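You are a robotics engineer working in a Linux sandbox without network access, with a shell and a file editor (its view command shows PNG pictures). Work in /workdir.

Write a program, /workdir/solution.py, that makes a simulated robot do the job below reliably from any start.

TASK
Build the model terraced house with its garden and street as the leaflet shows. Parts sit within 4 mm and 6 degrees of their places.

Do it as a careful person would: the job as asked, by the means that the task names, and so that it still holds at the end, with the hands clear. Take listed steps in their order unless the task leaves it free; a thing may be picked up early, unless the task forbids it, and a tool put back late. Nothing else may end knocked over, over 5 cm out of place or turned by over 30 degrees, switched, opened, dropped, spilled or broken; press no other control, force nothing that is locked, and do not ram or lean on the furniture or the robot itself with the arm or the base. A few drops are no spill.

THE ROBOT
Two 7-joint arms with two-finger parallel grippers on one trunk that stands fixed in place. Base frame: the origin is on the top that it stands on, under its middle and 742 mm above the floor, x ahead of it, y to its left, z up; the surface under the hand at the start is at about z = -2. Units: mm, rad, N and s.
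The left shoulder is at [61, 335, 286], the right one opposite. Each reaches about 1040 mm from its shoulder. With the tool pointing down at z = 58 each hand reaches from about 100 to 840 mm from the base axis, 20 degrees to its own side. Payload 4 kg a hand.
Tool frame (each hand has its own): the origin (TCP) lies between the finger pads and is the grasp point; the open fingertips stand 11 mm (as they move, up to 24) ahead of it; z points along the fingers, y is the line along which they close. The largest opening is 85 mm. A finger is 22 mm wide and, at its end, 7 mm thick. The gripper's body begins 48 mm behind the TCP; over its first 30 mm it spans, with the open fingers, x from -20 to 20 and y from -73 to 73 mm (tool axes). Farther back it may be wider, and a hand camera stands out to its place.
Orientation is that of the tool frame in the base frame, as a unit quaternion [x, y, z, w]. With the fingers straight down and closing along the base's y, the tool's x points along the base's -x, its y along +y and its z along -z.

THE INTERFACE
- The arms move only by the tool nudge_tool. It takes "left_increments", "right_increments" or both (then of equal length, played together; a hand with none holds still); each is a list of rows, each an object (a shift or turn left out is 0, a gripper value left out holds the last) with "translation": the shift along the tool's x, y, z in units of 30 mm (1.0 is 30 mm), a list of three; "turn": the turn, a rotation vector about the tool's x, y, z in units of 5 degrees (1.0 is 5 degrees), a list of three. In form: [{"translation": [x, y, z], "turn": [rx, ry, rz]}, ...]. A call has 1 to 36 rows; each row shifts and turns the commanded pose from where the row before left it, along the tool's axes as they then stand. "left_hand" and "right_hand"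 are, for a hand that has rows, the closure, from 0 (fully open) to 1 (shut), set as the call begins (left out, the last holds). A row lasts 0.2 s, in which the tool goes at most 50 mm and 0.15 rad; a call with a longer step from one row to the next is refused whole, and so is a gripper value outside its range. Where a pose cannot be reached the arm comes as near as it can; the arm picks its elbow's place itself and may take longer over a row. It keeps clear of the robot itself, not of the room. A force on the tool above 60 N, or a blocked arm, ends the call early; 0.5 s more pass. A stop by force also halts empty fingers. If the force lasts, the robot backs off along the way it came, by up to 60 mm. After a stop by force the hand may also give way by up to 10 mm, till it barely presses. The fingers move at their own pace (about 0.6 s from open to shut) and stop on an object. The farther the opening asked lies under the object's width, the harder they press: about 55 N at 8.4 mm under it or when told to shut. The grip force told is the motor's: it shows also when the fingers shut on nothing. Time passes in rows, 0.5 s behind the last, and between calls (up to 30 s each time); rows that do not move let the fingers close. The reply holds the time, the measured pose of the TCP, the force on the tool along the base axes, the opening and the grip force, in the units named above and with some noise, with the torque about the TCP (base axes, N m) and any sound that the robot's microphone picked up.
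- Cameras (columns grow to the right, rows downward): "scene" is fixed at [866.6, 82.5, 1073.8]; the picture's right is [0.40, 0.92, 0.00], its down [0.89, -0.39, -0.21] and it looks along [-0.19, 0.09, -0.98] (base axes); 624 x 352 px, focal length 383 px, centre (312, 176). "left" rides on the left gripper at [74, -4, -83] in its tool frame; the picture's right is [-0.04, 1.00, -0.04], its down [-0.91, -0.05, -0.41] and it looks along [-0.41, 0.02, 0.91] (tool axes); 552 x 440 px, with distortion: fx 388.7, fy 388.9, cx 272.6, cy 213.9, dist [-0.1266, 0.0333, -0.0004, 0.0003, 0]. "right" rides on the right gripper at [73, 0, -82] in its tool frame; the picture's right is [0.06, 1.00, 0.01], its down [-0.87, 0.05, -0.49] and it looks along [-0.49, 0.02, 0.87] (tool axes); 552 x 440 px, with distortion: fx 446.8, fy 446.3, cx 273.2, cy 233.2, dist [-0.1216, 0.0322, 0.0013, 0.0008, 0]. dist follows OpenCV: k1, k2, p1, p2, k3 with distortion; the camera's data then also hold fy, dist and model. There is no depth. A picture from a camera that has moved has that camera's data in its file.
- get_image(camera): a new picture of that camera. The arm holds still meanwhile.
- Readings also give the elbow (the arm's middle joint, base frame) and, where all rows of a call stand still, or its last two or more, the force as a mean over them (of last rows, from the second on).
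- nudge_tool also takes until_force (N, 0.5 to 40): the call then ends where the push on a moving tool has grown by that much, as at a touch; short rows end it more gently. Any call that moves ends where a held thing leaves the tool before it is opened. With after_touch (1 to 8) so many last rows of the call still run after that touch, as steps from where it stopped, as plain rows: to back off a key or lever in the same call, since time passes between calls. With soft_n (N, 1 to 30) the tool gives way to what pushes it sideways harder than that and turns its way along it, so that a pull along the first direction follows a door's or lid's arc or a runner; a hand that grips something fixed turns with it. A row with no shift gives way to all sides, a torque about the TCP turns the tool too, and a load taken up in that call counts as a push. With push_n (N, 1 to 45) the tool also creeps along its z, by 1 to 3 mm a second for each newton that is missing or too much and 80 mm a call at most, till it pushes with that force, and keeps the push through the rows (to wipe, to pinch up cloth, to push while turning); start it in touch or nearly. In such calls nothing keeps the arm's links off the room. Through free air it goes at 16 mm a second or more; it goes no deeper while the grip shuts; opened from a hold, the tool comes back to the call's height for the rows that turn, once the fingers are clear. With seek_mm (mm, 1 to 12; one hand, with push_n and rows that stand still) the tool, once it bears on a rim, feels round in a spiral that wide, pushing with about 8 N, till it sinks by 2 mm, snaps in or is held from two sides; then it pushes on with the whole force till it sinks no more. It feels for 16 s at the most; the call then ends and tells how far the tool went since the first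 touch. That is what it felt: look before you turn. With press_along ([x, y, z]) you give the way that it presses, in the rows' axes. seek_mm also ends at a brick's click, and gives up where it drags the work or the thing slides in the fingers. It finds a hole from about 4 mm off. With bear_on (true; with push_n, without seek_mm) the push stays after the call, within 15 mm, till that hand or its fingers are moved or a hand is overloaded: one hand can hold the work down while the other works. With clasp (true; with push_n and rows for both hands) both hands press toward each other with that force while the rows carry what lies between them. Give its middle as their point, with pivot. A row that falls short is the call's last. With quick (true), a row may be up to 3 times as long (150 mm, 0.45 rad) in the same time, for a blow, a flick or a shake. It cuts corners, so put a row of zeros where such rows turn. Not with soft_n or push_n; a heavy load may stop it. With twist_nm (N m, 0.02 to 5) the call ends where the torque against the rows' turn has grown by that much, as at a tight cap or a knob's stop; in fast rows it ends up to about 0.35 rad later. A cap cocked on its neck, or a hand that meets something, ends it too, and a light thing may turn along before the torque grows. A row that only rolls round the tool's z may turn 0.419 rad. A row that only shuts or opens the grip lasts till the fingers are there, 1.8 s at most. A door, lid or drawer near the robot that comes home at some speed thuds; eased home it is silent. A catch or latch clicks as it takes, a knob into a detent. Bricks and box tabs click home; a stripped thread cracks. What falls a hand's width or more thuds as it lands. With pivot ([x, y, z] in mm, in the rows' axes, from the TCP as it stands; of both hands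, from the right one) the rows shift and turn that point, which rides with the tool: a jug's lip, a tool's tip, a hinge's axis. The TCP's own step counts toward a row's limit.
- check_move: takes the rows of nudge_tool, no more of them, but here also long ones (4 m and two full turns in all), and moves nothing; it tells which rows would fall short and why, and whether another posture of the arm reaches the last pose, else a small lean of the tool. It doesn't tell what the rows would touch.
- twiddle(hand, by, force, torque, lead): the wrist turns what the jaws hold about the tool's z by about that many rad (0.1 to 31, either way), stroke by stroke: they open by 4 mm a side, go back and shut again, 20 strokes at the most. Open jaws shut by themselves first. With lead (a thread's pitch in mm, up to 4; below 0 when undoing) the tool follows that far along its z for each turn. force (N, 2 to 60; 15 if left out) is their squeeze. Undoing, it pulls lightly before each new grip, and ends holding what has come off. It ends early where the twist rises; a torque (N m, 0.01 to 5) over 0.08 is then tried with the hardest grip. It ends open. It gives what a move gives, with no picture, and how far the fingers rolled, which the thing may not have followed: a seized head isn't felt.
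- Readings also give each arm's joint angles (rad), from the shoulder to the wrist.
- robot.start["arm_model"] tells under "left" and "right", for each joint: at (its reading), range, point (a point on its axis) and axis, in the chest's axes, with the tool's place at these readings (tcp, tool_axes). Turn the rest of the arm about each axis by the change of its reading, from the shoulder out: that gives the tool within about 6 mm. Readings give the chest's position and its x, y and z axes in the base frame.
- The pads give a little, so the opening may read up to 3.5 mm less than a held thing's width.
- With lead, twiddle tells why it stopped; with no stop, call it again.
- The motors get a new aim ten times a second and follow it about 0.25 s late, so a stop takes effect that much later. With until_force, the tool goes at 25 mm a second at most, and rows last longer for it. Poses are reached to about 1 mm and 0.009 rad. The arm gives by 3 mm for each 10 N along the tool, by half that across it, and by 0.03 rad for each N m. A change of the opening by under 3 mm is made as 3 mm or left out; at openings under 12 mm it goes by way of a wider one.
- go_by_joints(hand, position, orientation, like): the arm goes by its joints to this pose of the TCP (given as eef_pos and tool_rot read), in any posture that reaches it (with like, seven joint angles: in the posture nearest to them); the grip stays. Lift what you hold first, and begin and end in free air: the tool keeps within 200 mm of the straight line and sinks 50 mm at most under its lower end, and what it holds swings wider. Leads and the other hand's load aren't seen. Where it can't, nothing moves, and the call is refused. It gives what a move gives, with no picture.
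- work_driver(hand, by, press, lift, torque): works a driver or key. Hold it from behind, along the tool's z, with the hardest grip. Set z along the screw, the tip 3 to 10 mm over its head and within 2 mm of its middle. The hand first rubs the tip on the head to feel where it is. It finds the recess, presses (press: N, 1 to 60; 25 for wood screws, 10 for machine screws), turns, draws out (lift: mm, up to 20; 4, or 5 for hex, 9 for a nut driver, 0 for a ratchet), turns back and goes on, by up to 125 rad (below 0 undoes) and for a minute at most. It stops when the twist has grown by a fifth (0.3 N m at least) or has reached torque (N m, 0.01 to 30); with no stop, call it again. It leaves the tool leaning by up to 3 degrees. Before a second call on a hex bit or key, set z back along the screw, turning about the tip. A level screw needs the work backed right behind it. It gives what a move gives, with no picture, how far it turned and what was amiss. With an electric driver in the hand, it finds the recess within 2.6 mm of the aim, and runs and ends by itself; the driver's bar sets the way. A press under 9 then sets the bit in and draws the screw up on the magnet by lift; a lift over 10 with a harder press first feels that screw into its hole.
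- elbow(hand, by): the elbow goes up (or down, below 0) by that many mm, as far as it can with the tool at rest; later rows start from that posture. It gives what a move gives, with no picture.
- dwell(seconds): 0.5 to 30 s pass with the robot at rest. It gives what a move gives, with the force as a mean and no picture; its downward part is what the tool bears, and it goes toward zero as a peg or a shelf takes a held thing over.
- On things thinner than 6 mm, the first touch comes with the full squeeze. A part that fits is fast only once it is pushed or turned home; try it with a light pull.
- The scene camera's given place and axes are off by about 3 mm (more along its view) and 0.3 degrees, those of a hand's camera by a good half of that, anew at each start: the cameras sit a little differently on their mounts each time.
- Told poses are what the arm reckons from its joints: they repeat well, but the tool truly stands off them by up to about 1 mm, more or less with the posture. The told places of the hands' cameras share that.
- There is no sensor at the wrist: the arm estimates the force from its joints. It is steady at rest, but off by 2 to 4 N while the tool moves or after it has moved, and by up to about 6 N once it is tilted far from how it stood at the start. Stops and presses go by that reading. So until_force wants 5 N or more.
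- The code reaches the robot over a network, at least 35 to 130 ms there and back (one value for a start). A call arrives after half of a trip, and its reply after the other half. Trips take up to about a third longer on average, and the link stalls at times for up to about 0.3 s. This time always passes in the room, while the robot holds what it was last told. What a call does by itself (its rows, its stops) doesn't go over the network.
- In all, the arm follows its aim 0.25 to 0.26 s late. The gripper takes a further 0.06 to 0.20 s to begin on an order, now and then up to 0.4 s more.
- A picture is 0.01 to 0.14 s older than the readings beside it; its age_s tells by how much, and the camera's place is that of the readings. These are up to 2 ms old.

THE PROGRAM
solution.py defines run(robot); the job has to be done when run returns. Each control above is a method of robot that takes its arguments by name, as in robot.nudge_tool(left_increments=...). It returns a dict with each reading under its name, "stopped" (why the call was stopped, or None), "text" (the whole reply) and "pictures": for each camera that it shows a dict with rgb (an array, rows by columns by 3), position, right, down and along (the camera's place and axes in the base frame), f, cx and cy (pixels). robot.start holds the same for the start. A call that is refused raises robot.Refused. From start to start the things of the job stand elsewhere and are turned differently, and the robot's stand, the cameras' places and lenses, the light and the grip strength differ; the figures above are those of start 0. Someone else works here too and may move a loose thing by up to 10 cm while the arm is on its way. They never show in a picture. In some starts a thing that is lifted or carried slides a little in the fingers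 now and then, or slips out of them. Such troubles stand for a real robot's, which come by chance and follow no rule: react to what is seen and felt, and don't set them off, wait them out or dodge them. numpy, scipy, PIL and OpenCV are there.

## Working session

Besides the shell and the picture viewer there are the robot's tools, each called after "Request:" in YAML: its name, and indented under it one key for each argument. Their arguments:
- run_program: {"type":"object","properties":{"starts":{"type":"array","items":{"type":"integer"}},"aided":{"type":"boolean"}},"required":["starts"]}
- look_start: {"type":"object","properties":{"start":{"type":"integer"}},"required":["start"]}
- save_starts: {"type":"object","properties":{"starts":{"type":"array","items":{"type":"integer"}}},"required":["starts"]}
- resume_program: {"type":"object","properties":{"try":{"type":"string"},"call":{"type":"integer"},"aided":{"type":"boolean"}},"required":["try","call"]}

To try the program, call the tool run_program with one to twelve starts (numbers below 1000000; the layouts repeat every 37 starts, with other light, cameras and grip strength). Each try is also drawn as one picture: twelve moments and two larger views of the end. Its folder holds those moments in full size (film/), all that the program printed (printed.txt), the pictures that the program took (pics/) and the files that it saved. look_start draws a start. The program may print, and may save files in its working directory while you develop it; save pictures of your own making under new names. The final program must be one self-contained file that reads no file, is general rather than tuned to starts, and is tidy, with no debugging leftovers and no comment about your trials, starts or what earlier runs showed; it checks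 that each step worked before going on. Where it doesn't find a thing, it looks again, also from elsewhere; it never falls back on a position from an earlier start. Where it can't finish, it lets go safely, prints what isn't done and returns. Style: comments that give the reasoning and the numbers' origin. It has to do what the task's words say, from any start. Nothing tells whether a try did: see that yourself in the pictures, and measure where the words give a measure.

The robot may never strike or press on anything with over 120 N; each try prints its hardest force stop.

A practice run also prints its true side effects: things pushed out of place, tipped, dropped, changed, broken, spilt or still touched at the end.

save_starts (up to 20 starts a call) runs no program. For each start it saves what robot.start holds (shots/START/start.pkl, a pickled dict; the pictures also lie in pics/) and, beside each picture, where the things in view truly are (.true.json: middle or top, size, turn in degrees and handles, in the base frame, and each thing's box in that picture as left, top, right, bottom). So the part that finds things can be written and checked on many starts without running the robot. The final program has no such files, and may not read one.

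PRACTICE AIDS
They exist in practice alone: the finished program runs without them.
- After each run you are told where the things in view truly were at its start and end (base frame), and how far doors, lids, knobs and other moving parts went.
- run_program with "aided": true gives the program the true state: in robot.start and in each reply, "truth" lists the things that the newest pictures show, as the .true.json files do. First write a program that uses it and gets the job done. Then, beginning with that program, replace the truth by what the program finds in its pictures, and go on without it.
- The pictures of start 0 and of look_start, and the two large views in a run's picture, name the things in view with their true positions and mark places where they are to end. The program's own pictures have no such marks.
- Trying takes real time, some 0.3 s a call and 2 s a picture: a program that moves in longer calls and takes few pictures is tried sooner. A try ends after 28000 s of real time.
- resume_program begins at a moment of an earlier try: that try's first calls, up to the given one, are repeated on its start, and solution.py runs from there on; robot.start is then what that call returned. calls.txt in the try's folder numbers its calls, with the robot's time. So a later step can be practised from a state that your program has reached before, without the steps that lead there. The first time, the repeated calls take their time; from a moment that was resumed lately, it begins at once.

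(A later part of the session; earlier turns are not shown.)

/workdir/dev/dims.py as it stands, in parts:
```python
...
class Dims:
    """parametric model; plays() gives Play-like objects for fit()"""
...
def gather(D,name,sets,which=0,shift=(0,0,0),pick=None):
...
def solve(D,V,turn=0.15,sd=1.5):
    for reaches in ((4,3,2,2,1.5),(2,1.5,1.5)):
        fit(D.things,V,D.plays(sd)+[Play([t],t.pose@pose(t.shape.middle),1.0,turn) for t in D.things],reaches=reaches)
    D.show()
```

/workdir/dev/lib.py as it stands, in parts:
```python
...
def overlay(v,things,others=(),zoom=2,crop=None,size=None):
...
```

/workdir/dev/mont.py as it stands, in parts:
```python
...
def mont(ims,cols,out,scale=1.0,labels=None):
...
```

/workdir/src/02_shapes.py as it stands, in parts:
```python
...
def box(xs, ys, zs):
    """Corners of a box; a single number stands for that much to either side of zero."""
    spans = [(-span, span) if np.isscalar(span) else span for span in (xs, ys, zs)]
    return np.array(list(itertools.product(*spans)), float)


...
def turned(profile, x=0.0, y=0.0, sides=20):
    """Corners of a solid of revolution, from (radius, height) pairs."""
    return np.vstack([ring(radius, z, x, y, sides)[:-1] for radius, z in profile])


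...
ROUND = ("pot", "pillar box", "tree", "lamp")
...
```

View /workdir/tmp/a.png

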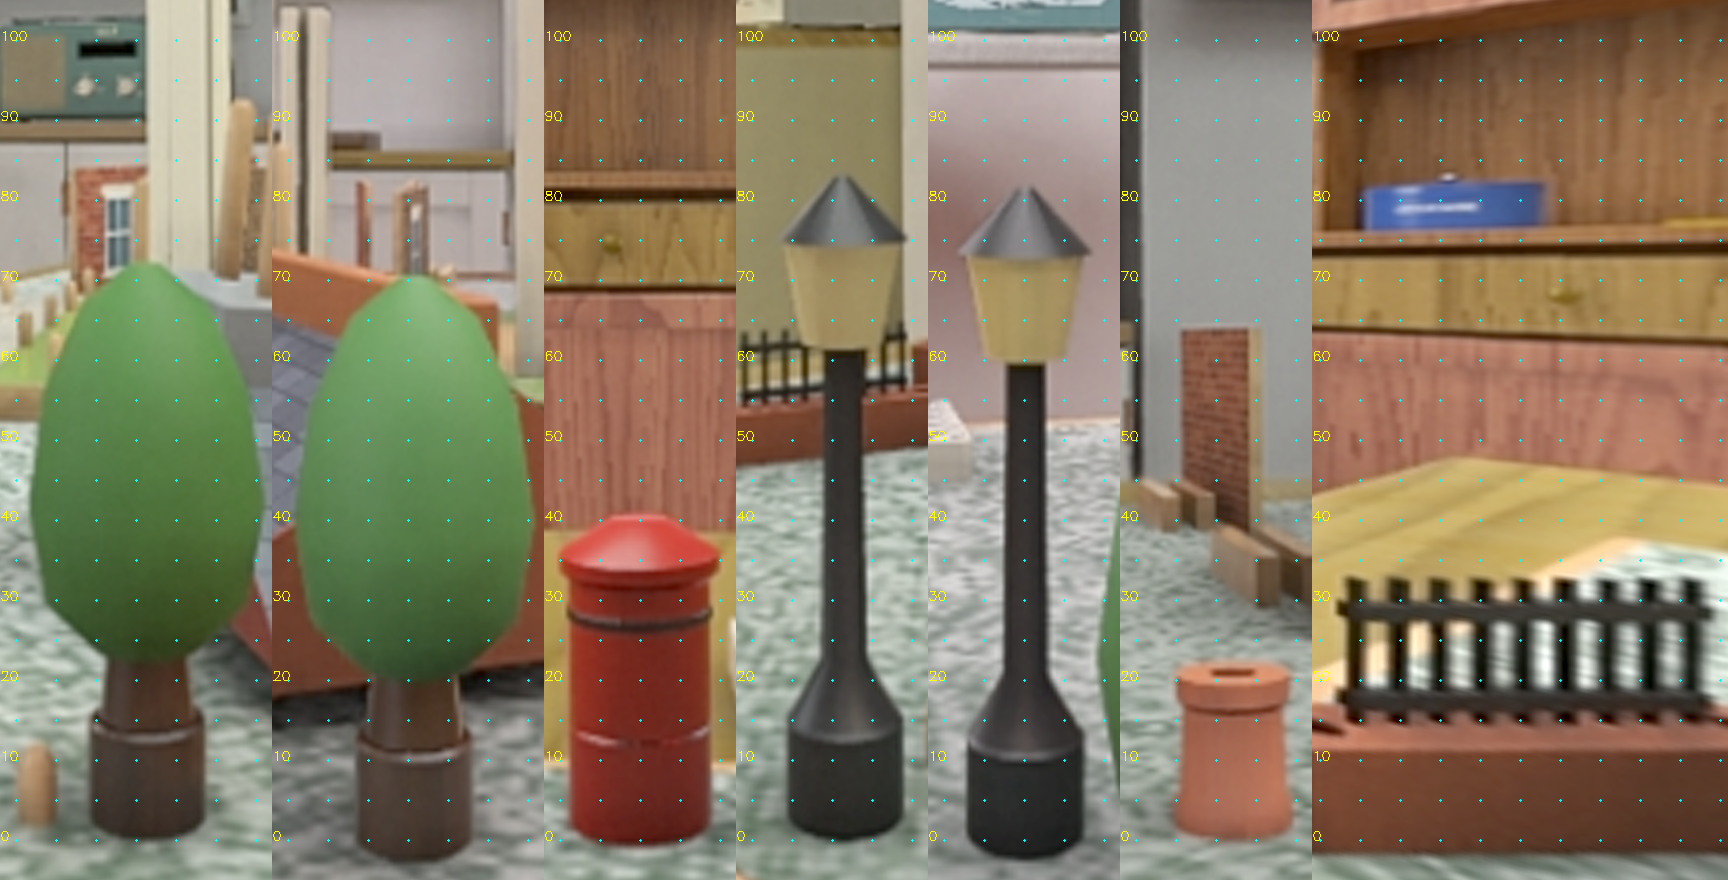

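```bash
cd /workdir && cat > dev/m5.py <<'E'
from dims import *
def T(*p): return turned(list(p))
M={'tree':(lambda r,h,t0,t1,z0,r1,z1,r2,z2,r3,z3,r4,z4,z5: dict(solids=[(T((r,0),(r,h)),'black'),(T((t0,h),(t1,24)),'black'),(T((4,z0),(r1,z1),(r2,z2),(r3,z3),(r4,z4),(1.5,z5)),'leaf')],pitch=1),
   dict(r=7,h=14,t0=6,t1=5,z0=22,r1=12.5,z1=30,r2=14.5,z2=42,r3=12,z3=56,r4=7,z4=66,z5=70),range(25,30),range(26,31)),
 'pillar box':(lambda r,h,R,h2,r2,h3,h4: dict(solids=[(T((r,0),(r,h)),'red'),(T((R,h),(R,h2),(r2,h3),(1,h4)),'red')],pitch=1),dict(r=9,h=33,R=10,h2=35,r2=5,h3=38.5,h4=39.5),range(30,35),range(31,36)),
 'lamp':(lambda r,h,p0,h1,p1,h2,l0,l1,h3,c,h4: dict(solids=[(T((r,0),(r,h),(p0,h1)),'black'),(T((p0,h1),(p1,h2)),'black'),(T((l0,h2),(l1,h3)),'wood'),(T((c,h3),(.7,h4)),'black')],pitch=1),dict(r=7,h=14,p0=2.8,h1=21,p1=2.4,h2=60,l0=4.8,l1=7,h3=73,c=8,h4=81),range(35,40),range(36,41)),
 'pot':(lambda r0,h0,r1,h1,r2,h2,r3,h3: dict(solids=[(T((r0,0),(r0,h0),(r1,h1)),'clay'),(T((r1,h1),(r2,h2)),'clay'),(T((r3,h2),(r3,h3)),'clay')],pitch=1),dict(r0=7.3,h0=2,r1=6.6,h1=4,r2=6,h2=16,r3=7,h3=19),range(40,44),range(41,45)),
 'railing':(lambda L,W,H,f,t,z0,z1: dict(solids=[(box(L,W,(0,H)),'brick'),(box(f,t,(z0,z1)),'black'),(box(23,1,(H,z0-.1)),None),(box(23,1,(z1+.1,32)),None)],pitch=1),dict(L=34,W=6,H=13,f=23,t=1,z0=27,z1=29),range(21,25),range(21,26)),
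 'stack':(lambda L,W,H: dict(solids=[(box(L,W,(0,H)),'brick')],pitch=1),dict(L=11,W=20,H=24),range(44,49),range(45,50))}
ims=[]
for name,(make,P,a,b) in M.items():
    D=Dims(make,P); V=gather(D,name,[('018_start38',a),('018_start42',b)]); solve(D,V,turn=0.15 if name in ROUND else 1.0)
    ims+=[overlay(V[k],[D.things[k]],crop=D.things[k],size=400) for k in (1,-3)]
mont(ims,4,'/workdir/tmp/a.png')
E
cd dev && python3 m5.py
```

```text
25 0.44; 26 0.49; 27 0.46; 28 0.42; 29 0.42; 26 0.45; 27 0.37; 28 0.42; 29 0.42; 30 0.41; 
{'r': 7.2, 'h': 14.7, 't0': 5.6, 't1': 5.0, 'z0': 21.5, 'r1': 12.6, 'z1': 29.9, 'r2': 14.7, 'z2': 41.7, 'r3': 12.7, 'z3': 55.3, 'r4': 7.8, 'z4': 66.3, 'z5': 71.3}
30 0.61; 31 0.59; 32 0.62; 33 0.52; 34 0.62; 31 0.46; 32 0.43; 33 0.37; 34 0.38; 35 0.53; 
{'r': 9.1, 'h': 34.3, 'R': 10.3, 'h2': 34.3, 'r2': 4.3, 'h3': 38.4, 'h4': 39.3}
35 0.51; 36 0.52; 37 0.41; 38 0.47; 39 0.47; 36 0.54; 37 0.48; 38 0.55; 39 0.5; 40 0.53; 
{'r': 7.3, 'h': 11.9, 'p0': 2.9, 'h1': 19.6, 'p1': 2.4, 'h2': 59.3, 'l0': 4.8, 'l1': 7.6, 'h3': 72.3, 'c': 8.3, 'h4': 80.6}
40 0.51; 41 0.48; 42 0.42; 43 0.62; 41 0.54; 42 0.45; 43 0.41; 44 0.55; 
{'r0': 7.8, 'h0': 2.0, 'r1': 7.4, 'h1': 2.2, 'r2': 6.0, 'h2': 15.7, 'r3': 7.3, 'h3': 18.5}
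21 0.45; 22 0.51; 23 0.49; 24 0.69; 21 0.56; 22 0.56; 23 0.51; 24 0.49; 25 0.61; 
{'L': 34.0, 'W': 6.0, 'H': 12.7, 'f': 21.9, 't': 1.2, 'z0': 26.2, 'z1': 30.0}
44 0.63; 45 0.68; 46 0.7; 47 0.73; 48 0.85; 45 0.68; 46 0.69; 47 0.7; 48 0.7; 49 0.83; 
{'L': 11.0, 'W': 20.1, 'H': 23.7}
```

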